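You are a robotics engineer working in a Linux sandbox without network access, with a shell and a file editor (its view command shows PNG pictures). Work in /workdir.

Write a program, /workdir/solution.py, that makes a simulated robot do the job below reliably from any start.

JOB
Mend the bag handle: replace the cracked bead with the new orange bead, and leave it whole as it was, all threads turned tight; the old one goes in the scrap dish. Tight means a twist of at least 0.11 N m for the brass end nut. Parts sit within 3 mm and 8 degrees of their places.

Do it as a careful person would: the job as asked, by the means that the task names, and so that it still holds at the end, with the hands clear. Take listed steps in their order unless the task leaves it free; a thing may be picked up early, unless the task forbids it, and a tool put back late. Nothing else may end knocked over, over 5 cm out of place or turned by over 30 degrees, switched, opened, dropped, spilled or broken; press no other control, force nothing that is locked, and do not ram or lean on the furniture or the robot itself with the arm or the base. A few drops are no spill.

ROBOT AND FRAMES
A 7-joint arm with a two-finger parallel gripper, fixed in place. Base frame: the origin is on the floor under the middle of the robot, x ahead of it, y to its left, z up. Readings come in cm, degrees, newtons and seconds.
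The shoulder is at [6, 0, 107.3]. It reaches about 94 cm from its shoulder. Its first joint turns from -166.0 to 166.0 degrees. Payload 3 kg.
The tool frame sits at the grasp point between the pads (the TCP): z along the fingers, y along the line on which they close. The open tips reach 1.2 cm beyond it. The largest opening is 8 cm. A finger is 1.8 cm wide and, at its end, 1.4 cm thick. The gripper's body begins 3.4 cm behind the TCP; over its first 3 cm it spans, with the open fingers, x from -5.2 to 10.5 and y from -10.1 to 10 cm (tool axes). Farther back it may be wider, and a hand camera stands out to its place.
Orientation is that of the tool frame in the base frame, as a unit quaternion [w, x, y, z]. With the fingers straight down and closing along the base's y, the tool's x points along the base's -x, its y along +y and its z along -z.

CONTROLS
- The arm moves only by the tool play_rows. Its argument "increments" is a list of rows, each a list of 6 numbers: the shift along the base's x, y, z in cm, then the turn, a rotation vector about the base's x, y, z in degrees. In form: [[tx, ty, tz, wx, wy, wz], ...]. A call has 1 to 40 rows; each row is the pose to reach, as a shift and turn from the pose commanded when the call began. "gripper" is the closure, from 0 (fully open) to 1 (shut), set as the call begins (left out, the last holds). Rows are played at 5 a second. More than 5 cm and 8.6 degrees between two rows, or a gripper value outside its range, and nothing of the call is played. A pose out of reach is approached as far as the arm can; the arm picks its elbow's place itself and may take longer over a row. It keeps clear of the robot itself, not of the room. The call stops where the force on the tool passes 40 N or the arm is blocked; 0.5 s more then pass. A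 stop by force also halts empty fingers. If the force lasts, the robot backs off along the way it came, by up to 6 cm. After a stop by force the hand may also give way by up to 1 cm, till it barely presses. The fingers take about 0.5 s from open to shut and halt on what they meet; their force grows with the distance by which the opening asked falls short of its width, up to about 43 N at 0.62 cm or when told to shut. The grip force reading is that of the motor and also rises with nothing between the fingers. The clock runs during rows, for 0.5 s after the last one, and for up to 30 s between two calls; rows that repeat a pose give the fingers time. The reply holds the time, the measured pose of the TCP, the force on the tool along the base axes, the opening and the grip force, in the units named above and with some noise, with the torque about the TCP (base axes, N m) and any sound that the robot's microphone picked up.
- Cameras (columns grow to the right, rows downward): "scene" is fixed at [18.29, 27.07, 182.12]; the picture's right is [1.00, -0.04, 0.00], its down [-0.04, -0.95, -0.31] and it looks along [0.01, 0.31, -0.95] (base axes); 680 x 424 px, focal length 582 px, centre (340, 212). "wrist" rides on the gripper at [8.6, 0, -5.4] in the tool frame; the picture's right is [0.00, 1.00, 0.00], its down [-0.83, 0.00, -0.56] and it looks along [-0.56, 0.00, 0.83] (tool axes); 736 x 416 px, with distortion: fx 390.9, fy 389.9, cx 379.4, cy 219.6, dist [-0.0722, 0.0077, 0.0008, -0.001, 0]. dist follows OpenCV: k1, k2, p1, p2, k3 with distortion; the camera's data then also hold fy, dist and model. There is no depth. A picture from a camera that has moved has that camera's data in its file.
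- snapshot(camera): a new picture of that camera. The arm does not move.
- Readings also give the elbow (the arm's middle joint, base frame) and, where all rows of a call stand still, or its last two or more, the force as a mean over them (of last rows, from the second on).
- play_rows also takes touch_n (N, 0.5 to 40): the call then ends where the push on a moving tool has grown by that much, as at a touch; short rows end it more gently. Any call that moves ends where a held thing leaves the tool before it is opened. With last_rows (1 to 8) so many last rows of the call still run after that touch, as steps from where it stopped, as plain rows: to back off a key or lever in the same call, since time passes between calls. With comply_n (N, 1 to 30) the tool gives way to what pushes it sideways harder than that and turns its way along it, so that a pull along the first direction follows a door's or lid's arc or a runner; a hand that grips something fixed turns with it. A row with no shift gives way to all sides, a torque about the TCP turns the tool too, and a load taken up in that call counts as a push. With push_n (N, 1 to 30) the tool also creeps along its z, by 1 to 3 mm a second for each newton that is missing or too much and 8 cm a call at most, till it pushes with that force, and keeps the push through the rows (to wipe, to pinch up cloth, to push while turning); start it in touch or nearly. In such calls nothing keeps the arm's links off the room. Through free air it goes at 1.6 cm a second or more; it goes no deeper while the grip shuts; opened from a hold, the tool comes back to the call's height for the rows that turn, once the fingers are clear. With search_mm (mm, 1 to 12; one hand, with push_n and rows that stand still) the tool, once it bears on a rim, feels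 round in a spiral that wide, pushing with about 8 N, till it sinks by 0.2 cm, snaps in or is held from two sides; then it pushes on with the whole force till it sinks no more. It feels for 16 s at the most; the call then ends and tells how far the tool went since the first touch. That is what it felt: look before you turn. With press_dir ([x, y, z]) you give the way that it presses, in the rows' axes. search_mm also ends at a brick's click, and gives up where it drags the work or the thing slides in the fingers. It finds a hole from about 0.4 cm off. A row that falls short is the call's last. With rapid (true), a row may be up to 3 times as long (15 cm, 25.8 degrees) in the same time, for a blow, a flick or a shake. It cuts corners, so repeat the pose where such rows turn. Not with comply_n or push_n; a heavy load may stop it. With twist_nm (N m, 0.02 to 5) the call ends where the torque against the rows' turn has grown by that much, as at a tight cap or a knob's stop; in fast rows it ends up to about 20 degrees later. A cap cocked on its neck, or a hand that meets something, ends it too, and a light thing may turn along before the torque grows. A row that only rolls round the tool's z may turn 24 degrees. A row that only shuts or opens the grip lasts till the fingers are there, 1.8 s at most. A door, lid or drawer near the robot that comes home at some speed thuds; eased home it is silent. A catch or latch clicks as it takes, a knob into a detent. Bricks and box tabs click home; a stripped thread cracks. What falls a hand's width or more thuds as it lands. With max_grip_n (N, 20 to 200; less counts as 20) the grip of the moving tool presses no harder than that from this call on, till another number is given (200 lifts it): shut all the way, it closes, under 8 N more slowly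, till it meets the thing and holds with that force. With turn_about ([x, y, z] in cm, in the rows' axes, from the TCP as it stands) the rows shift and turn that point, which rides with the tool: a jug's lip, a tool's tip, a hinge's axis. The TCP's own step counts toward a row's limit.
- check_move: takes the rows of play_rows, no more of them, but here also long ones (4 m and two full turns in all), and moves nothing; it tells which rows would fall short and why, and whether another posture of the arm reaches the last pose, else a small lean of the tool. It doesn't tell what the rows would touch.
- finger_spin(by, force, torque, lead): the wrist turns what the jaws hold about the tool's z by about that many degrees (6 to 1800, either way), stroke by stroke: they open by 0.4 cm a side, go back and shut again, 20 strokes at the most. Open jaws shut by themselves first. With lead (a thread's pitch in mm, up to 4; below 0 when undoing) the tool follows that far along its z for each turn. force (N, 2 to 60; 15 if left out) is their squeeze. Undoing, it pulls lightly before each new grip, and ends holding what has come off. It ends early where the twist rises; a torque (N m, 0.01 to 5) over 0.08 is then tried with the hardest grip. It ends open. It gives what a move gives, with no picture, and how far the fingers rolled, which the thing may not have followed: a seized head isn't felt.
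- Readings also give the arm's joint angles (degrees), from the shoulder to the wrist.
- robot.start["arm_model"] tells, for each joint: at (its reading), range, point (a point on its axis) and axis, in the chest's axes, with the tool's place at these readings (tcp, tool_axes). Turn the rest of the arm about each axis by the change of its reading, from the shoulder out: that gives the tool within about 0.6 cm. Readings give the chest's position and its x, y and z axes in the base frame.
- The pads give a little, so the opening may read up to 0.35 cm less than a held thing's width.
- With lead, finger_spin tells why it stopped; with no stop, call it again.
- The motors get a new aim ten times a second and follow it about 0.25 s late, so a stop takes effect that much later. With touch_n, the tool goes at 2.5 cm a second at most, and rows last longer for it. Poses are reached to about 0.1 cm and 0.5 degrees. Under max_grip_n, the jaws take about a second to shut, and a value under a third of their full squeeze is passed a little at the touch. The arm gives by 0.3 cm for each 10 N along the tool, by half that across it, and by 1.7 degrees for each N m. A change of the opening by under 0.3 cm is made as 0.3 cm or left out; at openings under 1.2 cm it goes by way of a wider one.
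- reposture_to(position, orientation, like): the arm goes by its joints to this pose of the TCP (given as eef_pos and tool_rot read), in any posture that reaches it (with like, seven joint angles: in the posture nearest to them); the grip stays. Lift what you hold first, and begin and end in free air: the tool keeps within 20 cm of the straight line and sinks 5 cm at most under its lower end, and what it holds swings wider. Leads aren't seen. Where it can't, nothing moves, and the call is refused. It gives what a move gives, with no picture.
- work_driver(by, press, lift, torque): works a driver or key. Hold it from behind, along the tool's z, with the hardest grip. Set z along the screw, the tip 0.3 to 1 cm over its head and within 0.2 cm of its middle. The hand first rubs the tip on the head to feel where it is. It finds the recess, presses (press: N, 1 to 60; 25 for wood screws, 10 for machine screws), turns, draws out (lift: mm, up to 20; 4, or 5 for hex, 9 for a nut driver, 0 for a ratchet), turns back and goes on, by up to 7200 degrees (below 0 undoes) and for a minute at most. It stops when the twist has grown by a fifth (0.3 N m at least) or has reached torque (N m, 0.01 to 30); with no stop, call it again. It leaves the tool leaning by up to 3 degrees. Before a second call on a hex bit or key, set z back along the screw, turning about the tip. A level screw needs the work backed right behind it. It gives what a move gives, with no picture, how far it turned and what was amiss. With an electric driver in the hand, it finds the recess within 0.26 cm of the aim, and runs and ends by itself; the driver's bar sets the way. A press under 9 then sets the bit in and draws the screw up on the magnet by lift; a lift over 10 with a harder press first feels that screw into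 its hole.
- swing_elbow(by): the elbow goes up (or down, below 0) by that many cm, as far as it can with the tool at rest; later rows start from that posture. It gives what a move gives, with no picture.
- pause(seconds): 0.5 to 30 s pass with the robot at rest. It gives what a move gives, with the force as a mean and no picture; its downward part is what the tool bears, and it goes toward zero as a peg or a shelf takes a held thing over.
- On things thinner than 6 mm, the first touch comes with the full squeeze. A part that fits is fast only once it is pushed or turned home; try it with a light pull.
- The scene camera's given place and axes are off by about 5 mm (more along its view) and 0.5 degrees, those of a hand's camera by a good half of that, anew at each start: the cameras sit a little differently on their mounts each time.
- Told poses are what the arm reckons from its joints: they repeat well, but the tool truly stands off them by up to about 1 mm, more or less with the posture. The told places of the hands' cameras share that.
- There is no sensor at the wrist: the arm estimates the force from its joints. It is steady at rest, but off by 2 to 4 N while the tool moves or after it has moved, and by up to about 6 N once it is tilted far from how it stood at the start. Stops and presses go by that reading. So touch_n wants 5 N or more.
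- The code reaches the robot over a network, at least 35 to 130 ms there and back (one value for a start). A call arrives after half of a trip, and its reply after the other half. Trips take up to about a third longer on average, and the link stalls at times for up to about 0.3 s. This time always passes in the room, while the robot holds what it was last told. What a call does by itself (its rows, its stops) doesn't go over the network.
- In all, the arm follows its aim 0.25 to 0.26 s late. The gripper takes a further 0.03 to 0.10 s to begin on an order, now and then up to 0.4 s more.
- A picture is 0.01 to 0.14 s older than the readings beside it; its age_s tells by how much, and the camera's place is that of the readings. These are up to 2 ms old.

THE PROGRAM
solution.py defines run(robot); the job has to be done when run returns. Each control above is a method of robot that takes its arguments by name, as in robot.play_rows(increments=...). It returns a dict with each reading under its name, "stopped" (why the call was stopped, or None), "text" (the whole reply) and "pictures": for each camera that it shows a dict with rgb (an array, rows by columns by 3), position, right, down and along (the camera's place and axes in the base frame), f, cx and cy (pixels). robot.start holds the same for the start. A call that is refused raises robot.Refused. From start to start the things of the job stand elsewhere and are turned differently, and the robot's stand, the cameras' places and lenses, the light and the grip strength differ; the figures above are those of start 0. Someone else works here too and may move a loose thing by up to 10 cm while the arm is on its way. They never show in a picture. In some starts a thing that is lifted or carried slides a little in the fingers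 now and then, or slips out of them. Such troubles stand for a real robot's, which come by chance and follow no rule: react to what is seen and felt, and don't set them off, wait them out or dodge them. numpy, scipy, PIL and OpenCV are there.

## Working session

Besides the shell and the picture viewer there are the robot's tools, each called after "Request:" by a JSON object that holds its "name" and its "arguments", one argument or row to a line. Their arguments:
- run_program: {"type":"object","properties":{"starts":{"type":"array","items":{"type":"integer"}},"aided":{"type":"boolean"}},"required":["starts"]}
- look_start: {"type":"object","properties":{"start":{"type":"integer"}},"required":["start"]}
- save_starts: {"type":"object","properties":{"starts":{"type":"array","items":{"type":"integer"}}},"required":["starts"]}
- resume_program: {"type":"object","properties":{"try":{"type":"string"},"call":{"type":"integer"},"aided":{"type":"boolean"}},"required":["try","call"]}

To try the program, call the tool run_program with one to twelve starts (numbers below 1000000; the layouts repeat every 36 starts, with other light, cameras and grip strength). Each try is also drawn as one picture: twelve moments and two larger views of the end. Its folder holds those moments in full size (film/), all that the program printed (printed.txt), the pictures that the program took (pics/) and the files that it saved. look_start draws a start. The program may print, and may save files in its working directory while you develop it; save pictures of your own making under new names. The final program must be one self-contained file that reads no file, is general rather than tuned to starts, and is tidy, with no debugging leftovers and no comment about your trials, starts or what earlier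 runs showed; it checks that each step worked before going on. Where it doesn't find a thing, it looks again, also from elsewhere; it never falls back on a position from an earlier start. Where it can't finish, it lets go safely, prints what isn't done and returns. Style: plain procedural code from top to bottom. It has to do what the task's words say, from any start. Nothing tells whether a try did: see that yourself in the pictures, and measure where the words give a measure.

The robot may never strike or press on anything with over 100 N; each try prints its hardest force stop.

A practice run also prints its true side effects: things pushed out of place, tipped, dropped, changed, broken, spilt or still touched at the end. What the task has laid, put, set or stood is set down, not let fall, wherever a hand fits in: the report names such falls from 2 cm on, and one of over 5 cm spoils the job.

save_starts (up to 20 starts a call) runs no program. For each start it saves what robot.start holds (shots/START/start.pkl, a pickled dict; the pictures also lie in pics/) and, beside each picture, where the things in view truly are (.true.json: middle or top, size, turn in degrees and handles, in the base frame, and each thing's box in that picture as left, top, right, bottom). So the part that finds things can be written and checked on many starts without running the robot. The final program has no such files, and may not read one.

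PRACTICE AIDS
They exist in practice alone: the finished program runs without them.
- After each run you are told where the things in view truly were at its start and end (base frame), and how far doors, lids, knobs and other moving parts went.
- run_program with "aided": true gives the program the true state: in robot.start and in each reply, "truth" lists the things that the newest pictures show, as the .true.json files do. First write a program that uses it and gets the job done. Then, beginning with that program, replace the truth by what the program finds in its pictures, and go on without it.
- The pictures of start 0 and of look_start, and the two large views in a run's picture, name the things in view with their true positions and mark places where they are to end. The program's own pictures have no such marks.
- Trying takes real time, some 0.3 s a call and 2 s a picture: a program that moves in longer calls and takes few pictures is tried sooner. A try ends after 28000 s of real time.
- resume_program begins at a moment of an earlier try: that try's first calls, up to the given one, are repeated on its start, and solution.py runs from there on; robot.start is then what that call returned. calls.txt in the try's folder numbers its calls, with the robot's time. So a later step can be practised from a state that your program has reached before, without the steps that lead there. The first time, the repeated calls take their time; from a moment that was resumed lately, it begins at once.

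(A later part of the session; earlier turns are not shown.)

```bash
cd /workdir; cat dev/p1_head.py
```

```text
"""Mend the bag handle: swap its cracked bead for the new orange one.

Lengths are in cm and angles in degrees, in the robot's base frame.
"""
import cv2
import numpy as np
from scipy.optimize import least_squares
from scipy.spatial.transform import Rotation

UP = np.array([0.0, 0.0, 1.0])
STILL = [0.0] * 6                        # a row that moves nothing
SHOULDER = np.array([6.0, 0.0, 107.3])

# The workplace and the parts.
TABLE_Z = 74.0
FLOOR_Z = TABLE_Z + 0.5                  # inside the tray and the dish
BOXES = {"tray": {"size": (18.0, 13.0), "top": TABLE_Z + 1.1, "colour": "grey"},
         "dish": {"size": (11.0, 9.0), "top": TABLE_Z + 2.6, "colour": "red"}}
BEAD_R, BEAD_H, FACE_R, HOLE_R = 1.28, 2.2, 0.895, 0.263
NUT_R, NUT_H = 1.04, 1.4                 # the nut's round body
EYE_R, EYE_H, EYE_T = 0.79, 1.9, 0.37    # and the flat eye on top of it
STACK = ["cream", "green", "cracked", "green", "cream"]
STACK_Z = TABLE_Z + 4.3 + BEAD_H * np.arange(5)
NUT_Z = STACK_Z[-1] + (BEAD_H + NUT_H) / 2
ROD_TOP = STACK_Z[-1] + 2.0
PERCH_Z = ROD_TOP - 1.1 + BEAD_H / 2     # a bead that has caught on the rod's shoulder
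PITCH_MM, THREAD_TURNS = 0.8, 6
TIGHTENING_TURN = 31                     # what the nut takes beyond those turns to come tight
TIGHT_NM = (0.18, 0.15, 0.13)            # all over the 0.11 asked for; a weak grip needs the less

# How the hand works.
CARRY_Z = ROD_TOP + 3.5                  # a held part clears the bare rod
SEARCH_Z = TABLE_Z + 31                  # the hand clears the leaflet
NEAR_REACH = 47                          # nearer in a leaning hand crowds the robot's body
TURNING_REACH = 73                       # farther out the arm is too straight to turn the hand
LEAN = 45                                # lets the rod pass the palm and shows the bead's hole
SQUEEZE = 0.75                           # no more, or empty fingers would pull the rod from its clip
LEAN_RANGE = (-25, 48)                   # beyond it the hand would meet the table

# Colours as (log red/green, log green/blue) less the table's: middle, spread.
COLOURS = {
    "wood": ((0.0, 0.0), (0.08, 0.13)),
    "grey": ((-0.21, -0.34), (0.09, 0.11)),
    "red": ((0.65, -0.22), (0.28, 0.22)),
    "green": ((-0.75, -0.2), (0.36, 0.25)),
    "cream": ((-0.16, -0.16), (0.1, 0.12)),
    "orange": ((0.32, 0.9), (0.25, 0.45)),
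    "cracked": ((0.18, 0.3), (0.17, 0.28)),
    "nut": ((0.03, 0.6), (0.17, 0.42)),
}


class Setback(Exception):
    """A step did not work."""


# ---------------------------------------------------------------- geometry

def turn(vector):
    """The rotation matrix of a rotation vector."""
    return Rotation.from_rotvec(vector, degrees=True).as_matrix()


def turn_vector(matrix):
    return Rotation.from_matrix(matrix).as_rotvec(degrees=True)


def tipping(axis, target):
    """The smallest rotation that takes one unit vector to another."""
    pivot = np.cross(axis, target)
    sine = np.linalg.norm(pivot)
    return turn(pivot / (sine + 1e-12) * np.degrees(np.arctan2(sine, axis @ target)))


def heading(angle):
    return np.array([np.cos(np.radians(angle)), np.sin(np.radians(angle)), 0.0])


def bearing(place):
    """The direction from the shoulder to a place."""
    return np.degrees(np.arctan2(place[1] - SHOULDER[1], place[0] - SHOULDER[0]))


def angle_between(a, b):
    return np.degrees(np.arccos(np.clip(a @ b, -1, 1)))


def at_height(place, z):
    return np.array([place[0], place[1], z], float)


def apart(a, b):
    return np.hypot(a[0] - b[0], a[1] - b[1])


def rings(profile, count=48):
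    """Points on a turned body, from (radius, height) pairs."""
    a = np.linspace(0, 2 * np.pi, count, endpoint=False)
    return np.vstack([np.c_[r * np.cos(a), r * np.sin(a), np.full(count, h)] for r, h in profile])


def grid(middle, reach, step):
    """A square of places on the table, indexed by y and then x."""
    ticks = np.arange(-round(reach / step), round(reach / step) + 1) * step
    x, y = np.meshgrid(middle[0] + ticks, middle[1] + ticks)
    return np.dstack([x, y, np.full_like(x, TABLE_Z)])


def outside_box(name, place, angle, points):
    """How far points lie outside the rim of the tray or dish; below 0 inside it."""
    local = (points - place) @ turn(UP * angle)
    return (np.abs(local[..., :2]) - np.array(BOXES[name]["size"]) / 2).max(axis=-1)


# ---------------------------------------------------------------- pictures

def table_tone(tone):
    """The table's tone in a picture: of the common wood-like colours, the richest."""
    sample = tone[::3, ::3].reshape(-1, 3)
    counts, red, green = np.histogram2d(*sample[:, :2].T, [np.arange(-0.1, 0.6, 0.02),
                                                          np.arange(-0.1, 0.9, 0.02)])
    counts = cv2.GaussianBlur(counts, (0, 0), 1)
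    common = (counts == cv2.dilate(counts, np.ones((5, 5)))) & (counts > len(sample) / 600)
    peaks = [(red[i] + 0.01, green[j] + 0.01) for i, j in zip(*np.nonzero(common))]
    peaks = [(a, b) for a, b in peaks if 0.12 < a < 0.42 and 0.24 < b < 0.62]
    if not peaks:
        return np.array([0.26, 0.39, 5.0])
    near = (np.abs(sample[:, :2] - max(peaks, key=sum)) < (0.05, 0.08)).all(axis=1)
    return np.median(sample[near], axis=0)


def develop(raw, table=None):
    """A picture with its camera as a matrix and its colours relative to the table's."""
    rgb = np.asarray(raw["rgb"], np.float32)
    log = np.log(cv2.GaussianBlur(rgb, (0, 0), 0.8) + 8)
    tone = np.dstack([log[..., 0] - log[..., 1], log[..., 1] - log[..., 2], log[..., 1]])
    table = table_tone(tone) if table is None else table
    return {"rgb": rgb, "tone": (tone - table).astype(np.float32), "table": table,
            "place": np.array(raw["position"], float),
            "axes": np.array([raw["right"], raw["down"], raw["along"]], float),
            "focal": np.array([raw["f"], raw.get("fy", raw["f"])]),
            "centre": np.array([raw["cx"], raw["cy"]]),
            "dist": np.array(raw.get("dist", np.zeros(5)), float),
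            "hidden": np.zeros(rgb.shape[:2], np.float32)}


def remounted(pic, mount):
    """The picture with its camera shifted and turned in its own axes."""
    return dict(pic, place=pic["place"] + mount[:3] @ pic["axes"],
                axes=turn(mount[3:]) @ pic["axes"])


def project(pic, points):
    """The pixels of points; those far outside the view land outside the picture."""
    c = (points - pic["place"]) @ pic["axes"].T
    depth = np.maximum(c[..., 2], 0.1)
    x, y = np.clip(c[..., 0] / depth, -1.5, 1.5), np.clip(c[..., 1] / depth, -1.5, 1.5)
    k1, k2, p1, p2, k3 = pic["dist"]
    r2 = x * x + y * y
    bulge = 1 + r2 * (k1 + r2 * (k2 + r2 * k3))
    u = x * bulge + 2 * p1 * x * y + p2 * (r2 + 2 * x * x)
    v = y * bulge + 2 * p2 * x * y + p1 * (r2 + 2 * y * y)
    return np.stack([u, v], axis=-1) * pic["focal"] + pic["centre"]


def masked(pic, points):
    """The picture without what a convex body covers."""
    hull = cv2.convexHull(np.round(project(pic, points)).astype(np.int32))
    return dict(pic, hidden=cv2.fillConvexPoly(pic["hidden"].copy(), hull, 1.0))


def read(image, pixels, outside=0.0):
    """An image's values at a table of pixels."""
    return cv2.remap(image, pixels.astype(np.float32), None, cv2.INTER_LINEAR,
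                     borderMode=cv2.BORDER_CONSTANT, borderValue=(outside,) * 3)


def likeness(pic, colour):
    """How well each pixel has a colour, from 0 to 1."""
    middle, spread = COLOURS[colour]
    off = (pic["tone"][..., :2] - np.float32(middle)) / np.float32(spread)
    return (1 - pic["hidden"]) / (1 + (off ** 2).sum(axis=2) ** 2)


# ---------------------------------------------------------------- finding things roughly

def spot_handle(pic, middle, reach):
    """Where the beads' colours stand one above the other: (place, score)."""
    places = grid(middle, reach, min(0.3, reach / 30))
    toward = (pic["place"] - places) * (1, 1, 0)
    toward /= np.linalg.norm(toward, axis=2, keepdims=True) + 1e-6
    across = np.cross(toward, UP)
    maps = {colour: likeness(pic, colour) for colour in set(STACK)}

    def seen(colour, z, shift):
        return read(maps[colour], project(pic, places + shift + UP * (z - TABLE_Z)))

    score = sum(np.sqrt(seen(colour, z, 1.1 * toward)) for colour, z in zip(STACK, STACK_Z))
    score += sum(seen("green", TABLE_Z + 2.5, 1.3 * (toward + side * across)) for side in (-1, 1))
    for side in (-1, 1):
        score -= sum(seen("green", z, 2.2 * side * across) for z in STACK_Z[[2, 4]])
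    wood = read(likeness(pic, "wood"), project(pic, places))
    size = int(14 / (places[0, 1, 0] - places[0, 0, 0]))
    score = score / 7 * np.minimum(1, 3 * cv2.blur(wood, (size, size)))
    best = np.unravel_index(score.argmax(), score.shape)
    return places[best], score[best]


def match_box(pic, name, middle, reach, step, angles):
    """The best place and turn for the tray or dish among those given: (place, turn, score)."""
    box = BOXES[name]
    margin = np.hypot(*box["size"]) / 2 + 2
    places = grid(middle, reach + margin, step)
    low, high = project(pic, places), project(pic, places + UP * (box["top"] - TABLE_Z))
    like, wood = likeness(pic, box["colour"]), likeness(pic, "wood")
    inside = np.minimum(read(like, low), read(like, high))
    around = np.maximum(read(wood, low), read(wood, high))
    offsets = grid((0, 0), margin, step)
    far = np.linalg.norm(places[..., :2] - middle[:2], axis=2) > reach
    best = (middle, 0.0, -np.inf)
    for angle in angles:
        out = outside_box(name, 0, angle, offsets).astype(np.float32)
        core, body, halo = (np.clip(0.5 - (out - grown) / step, 0, 1) for grown in (-1.5, 0, 1.5))
        rim, ring = body - core, halo - body
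        kernel = (rim / rim.sum() + body / body.sum()) / 2 - ring / ring.sum()
        score = cv2.filter2D(inside - around, -1, kernel, borderType=cv2.BORDER_CONSTANT) / 2
        score[far] = -1
        peak = np.unravel_index(score.argmax(), score.shape)
        if score[peak] > best[2]:
            best = (places[peak], angle, score[peak])
    return best


def spot_box(pic, name, middle, reach):
    """Find the tray or the dish: (place, turn, score)."""
    place, angle, _ = match_box(pic, name, middle, reach, 0.6, range(0, 180, 10))
    return match_box(pic, name, place, 1.5, 0.2, angle + np.arange(-8, 9, 2))


def spot_parts(pic, colour, middle, reach):
    """The places of bead-sized patches of a colour, the clearest first."""
    step = 0.2
    places = grid(middle, reach + 2.6, step) + UP * 1.5
    like = read(likeness(pic, colour), project(pic, places))
    radius = np.linalg.norm(grid((0, 0), 2.6, step)[..., :2], axis=2)
    disc, ring = np.clip(1.5 - radius, 0, 0.5), (radius > 1.8) & (radius < 2.6)
    score = cv2.filter2D(like, -1, disc / disc.sum() - ring / ring.sum())
    peaks = (score == cv2.dilate(score, np.ones((13, 13)))) & (score > 0.15)
    peaks &= np.linalg.norm(places[..., :2] - middle[:2], axis=2) < reach
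    return list(places[peaks][np.argsort(-score[peaks])])


# ---------------------------------------------------------------- measuring outlines

# A shape is a list of convex outlines, front to back: a "solid" shows an edge and
# hides what is behind it, a "rim" only shows an edge and a "cover" only hides.
DIRECTIONS = rings([(1.0, 0.0)], 32)[:, :2]
BEAD_BODY = rings([(BEAD_R - (BEAD_R - FACE_R) * abs(t) ** 2.1, t * BEAD_H / 2)
                   for t in np.linspace(-1, 1, 15)])
NUT_BODY = rings([(NUT_R, -NUT_H / 2), (NUT_R, NUT_H / 2 - 0.28), (EYE_R, NUT_H / 2)])
NUT_FACE = rings([(EYE_R, NUT_H / 2)])
EYE_PROFILE = [(EYE_R, NUT_H / 2)] + [(x * EYE_R, NUT_H / 2 + EYE_H + (y - 1) * EYE_R)
                                      for x, y in DIRECTIONS[:9]]
EYE = np.array([(side * x, y, z) for x, z in EYE_PROFILE for side in (-1, 1)
                for y in (-EYE_T / 2, EYE_T / 2)])
EYE_SWEEP = rings(EYE_PROFILE)           # all that the eye may cover, however it is turned

# The two kinds of part, about the middles of their bodies. The grasp is where that
# middle sits in the tool frame; the lean is the tool's, give or take the slack.
BEAD = {"shape": [(rings([(HOLE_R, BEAD_H / 2)]), "rim"), (rings([(FACE_R, BEAD_H / 2)]), "rim"),
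                  (BEAD_BODY, "solid")],
        "lying": [(BEAD_BODY, "solid")], "radius": BEAD_R, "height": BEAD_H, "opening": 3.4,
        "grasp": np.array([-0.3, 0.0, 0.6]), "lean": LEAN, "slack": 14}
NUT = {"shape": [(EYE_SWEEP, "cover"), (NUT_BODY, "solid")],
       "lying": [(NUT_BODY, "solid"), (EYE_SWEEP, "solid")],
       "radius": NUT_R, "height": NUT_H, "opening": 2.9,
       "grasp": np.array([0.0, 0.0, 0.83]), "lean": 0, "slack": 6}


def part_of(name):
    return NUT if name == "nut" else BEAD


def posed(shape, place, axis=UP):
    return [(points @ tipping(UP, axis).T + place, kind) for points, kind in shape]


def stack_shape(place, count, nut=False):
    """The lowest beads of the handle, and its nut."""
    shape = [(points + UP * NUT_Z, "cover") for points in (EYE_SWEEP, NUT_BODY) if nut]
    shape += [(BEAD_BODY + UP * z, "solid") for z in STACK_Z[:count][::-1]]
    return posed(shape, place - UP * TABLE_Z)


def find_edges(pic, pixels, normals, reach):
    """How far along their normals the edges near these pixels lie, and how sharp they are."""
    steps = np.arange(-reach - 1.5, reach + 1.75, 0.5)
    line = pixels[:, None] + steps[:, None] * normals[:, None]
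    along = normals[:, None, ::-1] * (1, -1)
    colour = sum(read(pic["rgb"], line + k * along) for k in (-1, 0, 1)) / 3
    slope = np.linalg.norm(colour[:, 4:] - colour[:, :-4], axis=2)
    steps = steps[2:-2]
    peak = (slope[:, 1:-1] >= slope[:, :-2]) & (slope[:, 1:-1] > slope[:, 2:])
    merit = np.sqrt(slope[:, 1:-1]) * peak * np.exp(-0.5 * (steps[1:-1] / reach) ** 2)
    rows, best = np.arange(len(pixels)), merit.argmax(axis=1) + 1
    before, here, after = (slope[rows, best + k] for k in (-1, 0, 1))
    fine = 0.25 * (after - before) / np.maximum(2 * here - before - after, 1e-3)
    return steps[best] + np.clip(fine, -0.5, 0.5), here * (merit.max(axis=1) > 0)


def stations(pixels):
    """Evenly spaced marks round the hull of some pixels: (corner pairs, shares, normals)."""
    hull = cv2.convexHull(pixels.astype(np.float32), returnPoints=False)[:, 0]
    pairs = np.c_[hull, np.roll(hull, -1)]
    sides = pixels[pairs[:, 1]] - pixels[pairs[:, 0]]
    lengths = np.linalg.norm(sides, axis=1) + 1e-9
    ends = np.cumsum(lengths)
    marks = np.linspace(0, ends[-1], int(np.clip(ends[-1] / 3, 12, 80)), endpoint=False)
    side = np.searchsorted(ends, marks)
    rest = (ends[side] - marks) / lengths[side]
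    return pairs[side], np.c_[rest, 1 - rest], sides[side, ::-1] * (1, -1) / lengths[side, None]


def mark_pixels(pic, points, pairs, shares):
    return (project(pic, points[pairs]) * shares[..., None]).sum(axis=1)


def trace(views, reach):
    """Match the visible parts of outlines with edges.

    A view is a picture and a shape. Gives each outline's marks, and for all
    the marks together the offsets of their edges and the weights.
    """
    marks, offsets, weights = [], [[0.0]], [[0.0]]
    for pic, shape in views:
        covers = []
        for points, kind in shape:
            pairs, shares, normals = stations(project(pic, points))
            pixels = mark_pixels(pic, points, pairs, shares)
            keep = read(pic["hidden"], pixels[None], 1.0)[0] < 0.5
            keep &= ((pixels > 5) & (pixels < np.array(pic["hidden"].shape[::-1]) - 6)).all(axis=1)
            keep &= kind != "cover"
            for cover in covers:
                keep &= (pixels @ DIRECTIONS.T - cover).max(axis=1) > 2
            if kind != "rim":
                covers.append((pixels @ DIRECTIONS.T).max(axis=0))
            marks.append((pairs[keep], shares[keep], normals[keep]))
            if keep.any():
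                offset, sharp = find_edges(pic, pixels[keep], normals[keep], reach)
                offsets.append(offset)
                weights.append(sharp ** 2 / (sharp ** 2 + 15 ** 2))
    return marks, np.concatenate(offsets), np.concatenate(weights)


def along_normals(views, marks):
    outlines = [(pic, points) for pic, shape in views for points, _ in shape]
    return np.concatenate([[0.0]] + [(mark_pixels(pic, points, pairs, shares) * normals).sum(axis=1)
                                     for (pic, points), (pairs, shares, normals)
                                     in zip(outlines, marks)])


def fit(model, start, prior, spread, reaches=(6, 4, 3, 2, 2)):
    """Adjust a model's numbers till its outlines lie on edges: (numbers, share that does)."""
    x, spread = np.array(start, float), np.array(spread, float)
    for reach in reaches:
        views = model(x)
        marks, offsets, weights = trace(views, reach)
        here = along_normals(views, marks)
        slopes = np.column_stack([along_normals(model(x + 0.01 * step), marks) - here
                                  for step in np.diag(spread)]) / 0.01
        step = np.zeros(len(x))
        for _ in range(8):
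            miss = offsets - slopes @ step
            pull = slopes.T * weights / (1 + (miss / (0.35 * reach)) ** 2) ** 2
            step = np.linalg.solve(pull @ slopes + np.eye(len(x)),
                                   pull @ offsets + (prior - x) / spread)
        x += step * spread
    return x, (weights * (np.abs(miss) < 1)).sum() / max(len(miss), 16)


def settle(model, prior, spread, scatter):
    """The best fit from the prior and from places round it; the first two numbers are x and y."""
    shifts = np.vstack([np.zeros(3)] + [rings([(radius, 0)], 6 * (1 + i))
                                        for i, radius in enumerate(scatter)])
    starts = prior + np.pad(shifts[:, :2], ((0, 0), (0, len(prior) - 2)))
    return max((fit(model, start, prior, spread) for start in starts), key=lambda f: f[1])


def measure_stack(pic, place, count, nut=False, scatter=(0.15,)):
    """Where the handle stands in one picture: (place, share of its outline seen)."""
    x, share = settle(lambda x: [(pic, stack_shape(at_height(x, place[2]), count, nut))],
                      place[:2], [1, 1], scatter)
    return at_height(x, place[2]), share


def measure_part(pic, shape, place, axis, spread, scatter=(0.25,)):
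    """Where a part is and how it leans: (place, axis, share of its outline seen).

    The spread tells how far off the guess may be: sideways, in height and in degrees.
    """
    def leaning(x):
        return tipping(UP, axis) @ turn([x[3], x[4], 0]) @ UP

    x, share = settle(lambda x: [(pic, posed(shape, x[:3], leaning(x)))],
                      np.r_[place, 0, 0], np.array(spread)[[0, 0, 1, 2, 2]], scatter)
    return x[:3], leaning(x), share


def measure_eye(pics, place):
    """The direction of an upright nut's eye, give or take half a turn."""
    def share(angle):
        shape = [(EYE @ turn(UP * angle).T, "solid"), (NUT_FACE, "rim"), (NUT_BODY, "solid")]
        return sum(measure_part(pic, shape, place, UP, (0.1, 0.03, 0.1), ())[2] for pic in pics)

    angles = max(range(0, 180, 10), key=share) + np.arange(-12, 13, 3)
    shares = np.array([share(angle) for angle in angles])
    return np.average(angles, weights=(shares / shares.max()) ** 30)


def calibrate(pics, place):
    """From several views of the whole handle: (its place, the camera's mount, share seen)."""
    prior = np.r_[place, np.zeros(6)]
    spread = np.array([1, 1, 0.03, 0.3, 0.3, 0.3, 0.4, 0.4, 0.4])
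    rod = np.outer(STACK_Z[2:] - TABLE_Z, UP)
    seen = [project(pic, measure_stack(pic, place, 5, True, (0.4, 0.8, 1.2))[0] + rod)
            for pic in pics]

    def misses(x):
        shown = [project(remounted(pic, x[3:]), x[:3] + rod) for pic in pics]
        return np.r_[np.ravel(np.subtract(shown, seen)) / 3, (x - prior) / spread]

    def model(x):
        return [(remounted(pic, x[3:]), stack_shape(x[:3], 5, nut=True)) for pic in pics]

    start = least_squares(misses, prior, loss="soft_l1").x
    x, share = fit(model, start, prior, spread, (10, 8, 6, 4, 3, 2, 2))
    return x[:3], x[3:], share
```

```bash
cd /workdir; cat dev/p2_motion.py
```

```text
# ---------------------------------------------------------------- the hand

def upward(lean):
    """The upward direction in the frame of a tool that leans toward its camera's side."""
    return np.array([np.sin(np.radians(lean)), 0.0, -np.cos(np.radians(lean))])


def tool_axes(place, swing, up):
    """The tool's axes with its direction `up` upright and its camera `swing` degrees
    round from the outward direction at a place."""
    ahead = heading(bearing(place) + swing)
    return np.column_stack([ahead, np.cross(ahead, UP), -UP]) @ tipping(up, -UP)


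def facing(axes, near):
    """The direction of the camera's side of the tool, within half a turn of an angle."""
    return near + (np.degrees(np.arctan2(axes[0, 1], -axes[1, 1])) - near + 180) % 360 - 180


def finger_points(gap, side):
    return np.array([(x, side * (gap / 2 + y), z) for x in (-0.95, 0.0, 0.95)
                     for z, thick in ((1.2, 1.45), (0.0, 1.7), (-1.5, 2.5), (-3.4, 3.4))
                     for y in (0.0, thick / 2, thick)])


def hand_points(gap):
    """Points on the underside of the hand, in the tool frame."""
    body = [(x, y, z) for x, z in ((-3.2, -5.6), (-2, -3.4), (0, -3.4), (2, -3.4), (3.2, -5.6))
            for y in np.linspace(-10, 10, 21)]
    bracket = [(x, y, z) for x, z in ((-5.4, -6.5), (-5.4, -4.6), (-4.3, -4.6), (-3.2, -4.6))
               for y in np.linspace(-2.5, 2.5, 6)]
    camera = [(x, y, z) for x, z in ((7.5, -3.8), (9, -3.8), (10.5, -4.5), (10.5, -8))
              for y in np.linspace(-3, 3, 5)]
    return np.vstack([finger_points(gap, -1), finger_points(gap, 1), body, bracket, camera])


def note(hand, reply):
    """Keep the readings of a reply, and tell why the call was stopped."""
    w, x, y, z = reply["tool_rot"]
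    hand.update(place=np.array(reply["eef_pos"], float), gap=reply["finger_gap"],
                axes=Rotation.from_quat([x, y, z, w]).as_matrix(), joints=reply["joint angles"])
    return reply["stopped"]


def path(hand, place, axes, pace):
    """Rows along a line to a pose, rolling the way round that the last joint allows."""
    roll = (facing(axes, bearing(place) - 135)
            - facing(hand["axes"], bearing(hand["place"]) - 180 - hand["joints"][6]))
    lean = turn_vector(turn(-roll * UP) @ axes @ hand["axes"].T)
    shift = place - hand["place"]
    count = 1 + int(max(np.linalg.norm(shift) / pace, (abs(roll) + np.linalg.norm(lean)) / 8))
    return [[*(s * shift), *turn_vector(turn(s * roll * UP) @ turn(s * lean))]
            for s in np.arange(1, count + 1) / count]


def fills_gap(hand, name):
    return 0.2 - SQUEEZE < hand["gap"] - 2 * part_of(name)["radius"] < 0.2


def play(hand, rows, **options):
    """Play some rows, and tell why they were stopped."""
    reply = hand["robot"].play_rows(increments=rows, **options)
    stopped = note(hand, reply)
    if hand["held"] and not fills_gap(hand, hand["held"]["name"]):
        hand.update(held=None, dropped=at_height(hand["place"], TABLE_Z))
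        raise Setback("the part slipped out of the fingers")
    if "out of reach" in reply["text"]:
        raise Setback("the arm fell short of a pose")
    return stopped


def move(hand, place, axes=None, pace=3.0, **options):
    """Move the tool along a line. Tells whether it got there without a touch."""
    axes = hand["axes"] if axes is None else axes
    while True:
        rows = path(hand, place, axes, pace)
        last = len(rows) < 20
        stopped = play(hand, rows + rows[-1:] if last else rows[:18], **options)
        if stopped and "touch_n" not in options:
            raise Setback(f"the arm was stopped: {stopped}")
        if stopped or last:
            return not stopped


def rise(hand, z=CARRY_Z):
    if hand["place"][2] < z - 0.5:
        move(hand, at_height(hand["place"], z), pace=2.0)


def raise_elbow(hand):
    """With its elbow at the top the arm reaches farthest."""
    note(hand, hand["robot"].swing_elbow(by=20))


def unwind(hand):
    """Take an arm that has wound itself up back to its usual posture."""
    robot, joints = hand["robot"], hand["joints"]
    if abs(joints[2]) > 60 or abs(joints[4]) > 135 or joints[5] < 0:
        note(hand, robot.play_rows(increments=path(hand, at_height(hand["place"], SEARCH_Z),
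                                                   hand["axes"], 2.0)))
        ahead = bearing(hand["place"])
        home = at_height(SHOULDER + 50 * heading(ahead), SEARCH_Z + 5)
        x, y, z, w = Rotation.from_matrix(tool_axes(home, -180, upward(0))).as_quat()
        note(hand, robot.reposture_to(position=list(home), orientation=[w, x, y, z],
                                      like=[ahead, 0, 0, 115, 0, 65, 0]))


def drawn_in(place):
    """The nearest place at which the arm can turn the hand freely."""
    return place - max(0, apart(place, SHOULDER) - TURNING_REACH) * heading(bearing(place))


def travel(hand, place, axes):
    """Go to a pose by way of the free air over the table."""
    above = at_height(place, max(place[2], CARRY_Z))
    rise(hand)
    if np.linalg.norm(turn_vector(axes @ hand["axes"].T)) > 15:
        if apart(hand["place"], SHOULDER) > TURNING_REACH + 1:
            move(hand, drawn_in(hand["place"]))
        if apart(place, SHOULDER) > TURNING_REACH + 1:
            move(hand, drawn_in(above), axes)
            raise_elbow(hand)
    move(hand, above, axes)
    if above[2] > place[2] and not move(hand, place, axes, pace=1.0, touch_n=12):
        raise Setback("the hand met something on its way down")


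def set_gap(hand, gap):
    """Open the fingers to a width."""
    hand["held"] = None
    play(hand, [STILL] * 2, gripper=1 - gap / 8)


def hold(hand, name, place, axis):
    """Note how a part sits in the hand."""
    hand["held"] = {"name": name, "at": (place - hand["place"]) @ hand["axes"],
                    "axis": axis @ hand["axes"]}


def grip(hand, name, place, axis=UP):
    """Shut the fingers on a part."""
    part = part_of(name)
    play(hand, [STILL] * 3, gripper=1 - (2 * part["radius"] - SQUEEZE) / 8, max_grip_n=25)
    if not fills_gap(hand, name):
        set_gap(hand, part["opening"])
        raise Setback(f"the fingers missed the {name} part")
    hold(hand, name, place, axis if axis @ hand["axes"][:, 2] < 0 else -axis)


def held_pose(hand):
    return hand["place"] + hand["axes"] @ hand["held"]["at"], hand["axes"] @ hand["held"]["axis"]


def without_held(hand, pic):
    """The picture without the part that the hand holds."""
    if not hand["held"]:
        return pic
    points = np.vstack([p for p, _ in posed(part_of(hand["held"]["name"])["shape"], *held_pose(hand))])
    return masked(pic, 1.15 * points - 0.15 * points.mean(axis=0))


def sight_held(hand, pic):
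    """Measure how the held part sits between the fingers, where the picture tells."""
    name = hand["held"]["name"]
    spread = (0.2, 0.2, 3) if name == "nut" else (0.3, 0.3, 8)
    place, axis, share = measure_part(pic, part_of(name)["shape"], *held_pose(hand), spread)
    if share > 0.4:
        hold(hand, name, place, axis)


def check_grasp(hand):
    """Make sure that the held part sits as it must for work on the rod."""
    held = hand["held"]
    part = part_of(held["name"])
    if (np.linalg.norm(held["at"] - part["grasp"]) > 0.5
            or angle_between(held["axis"], upward(part["lean"])) > part["slack"]):
        raise Setback(f"the {held['name']} part needs a new grip")


def look(hand):
    """A picture from the hand's camera, without the fingers."""
    raw = hand["robot"].snapshot(camera="wrist")["pictures"]["wrist"]
    pic = remounted(develop(raw, hand["table"]), hand["mount"])
    for side in (-1, 1):
        pic = masked(pic, finger_points(hand["gap"], side) @ hand["axes"].T + hand["place"])
    return pic


def look_scene(hand):
    return develop(hand["robot"].snapshot(camera="scene")["pictures"]["scene"])


def look_at(hand, place, axes, z):
    """Take a picture, from a height, that has a place on the table near its middle."""
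    camera, ray = axes @ (8.6, 0.0, -5.4), axes @ (-0.56, 0.0, 0.83)
    spot = place + ray * (z + camera[2] - place[2]) / ray[2] - camera
    travel(hand, spot + max(0, NEAR_REACH - apart(spot, SHOULDER)) * heading(bearing(spot)), axes)
    return look(hand)


def in_reach(hand, place, axes):
    """Whether the arm gets to a pose without its wrist passing through straight."""
    fingers = axes[:, 2] @ turn(UP * bearing(place))
    if fingers[0] > 0.12 and abs(fingers[1]) < 0.28:
        return False
    rows = path(hand, at_height(place, CARRY_Z), axes, 5.0)
    rows = rows[::-8][::-1] + [[*(place - hand["place"]), *rows[-1][3:]]]
    return "fall short" not in hand["robot"].check_move(increments=rows)["text"]
```

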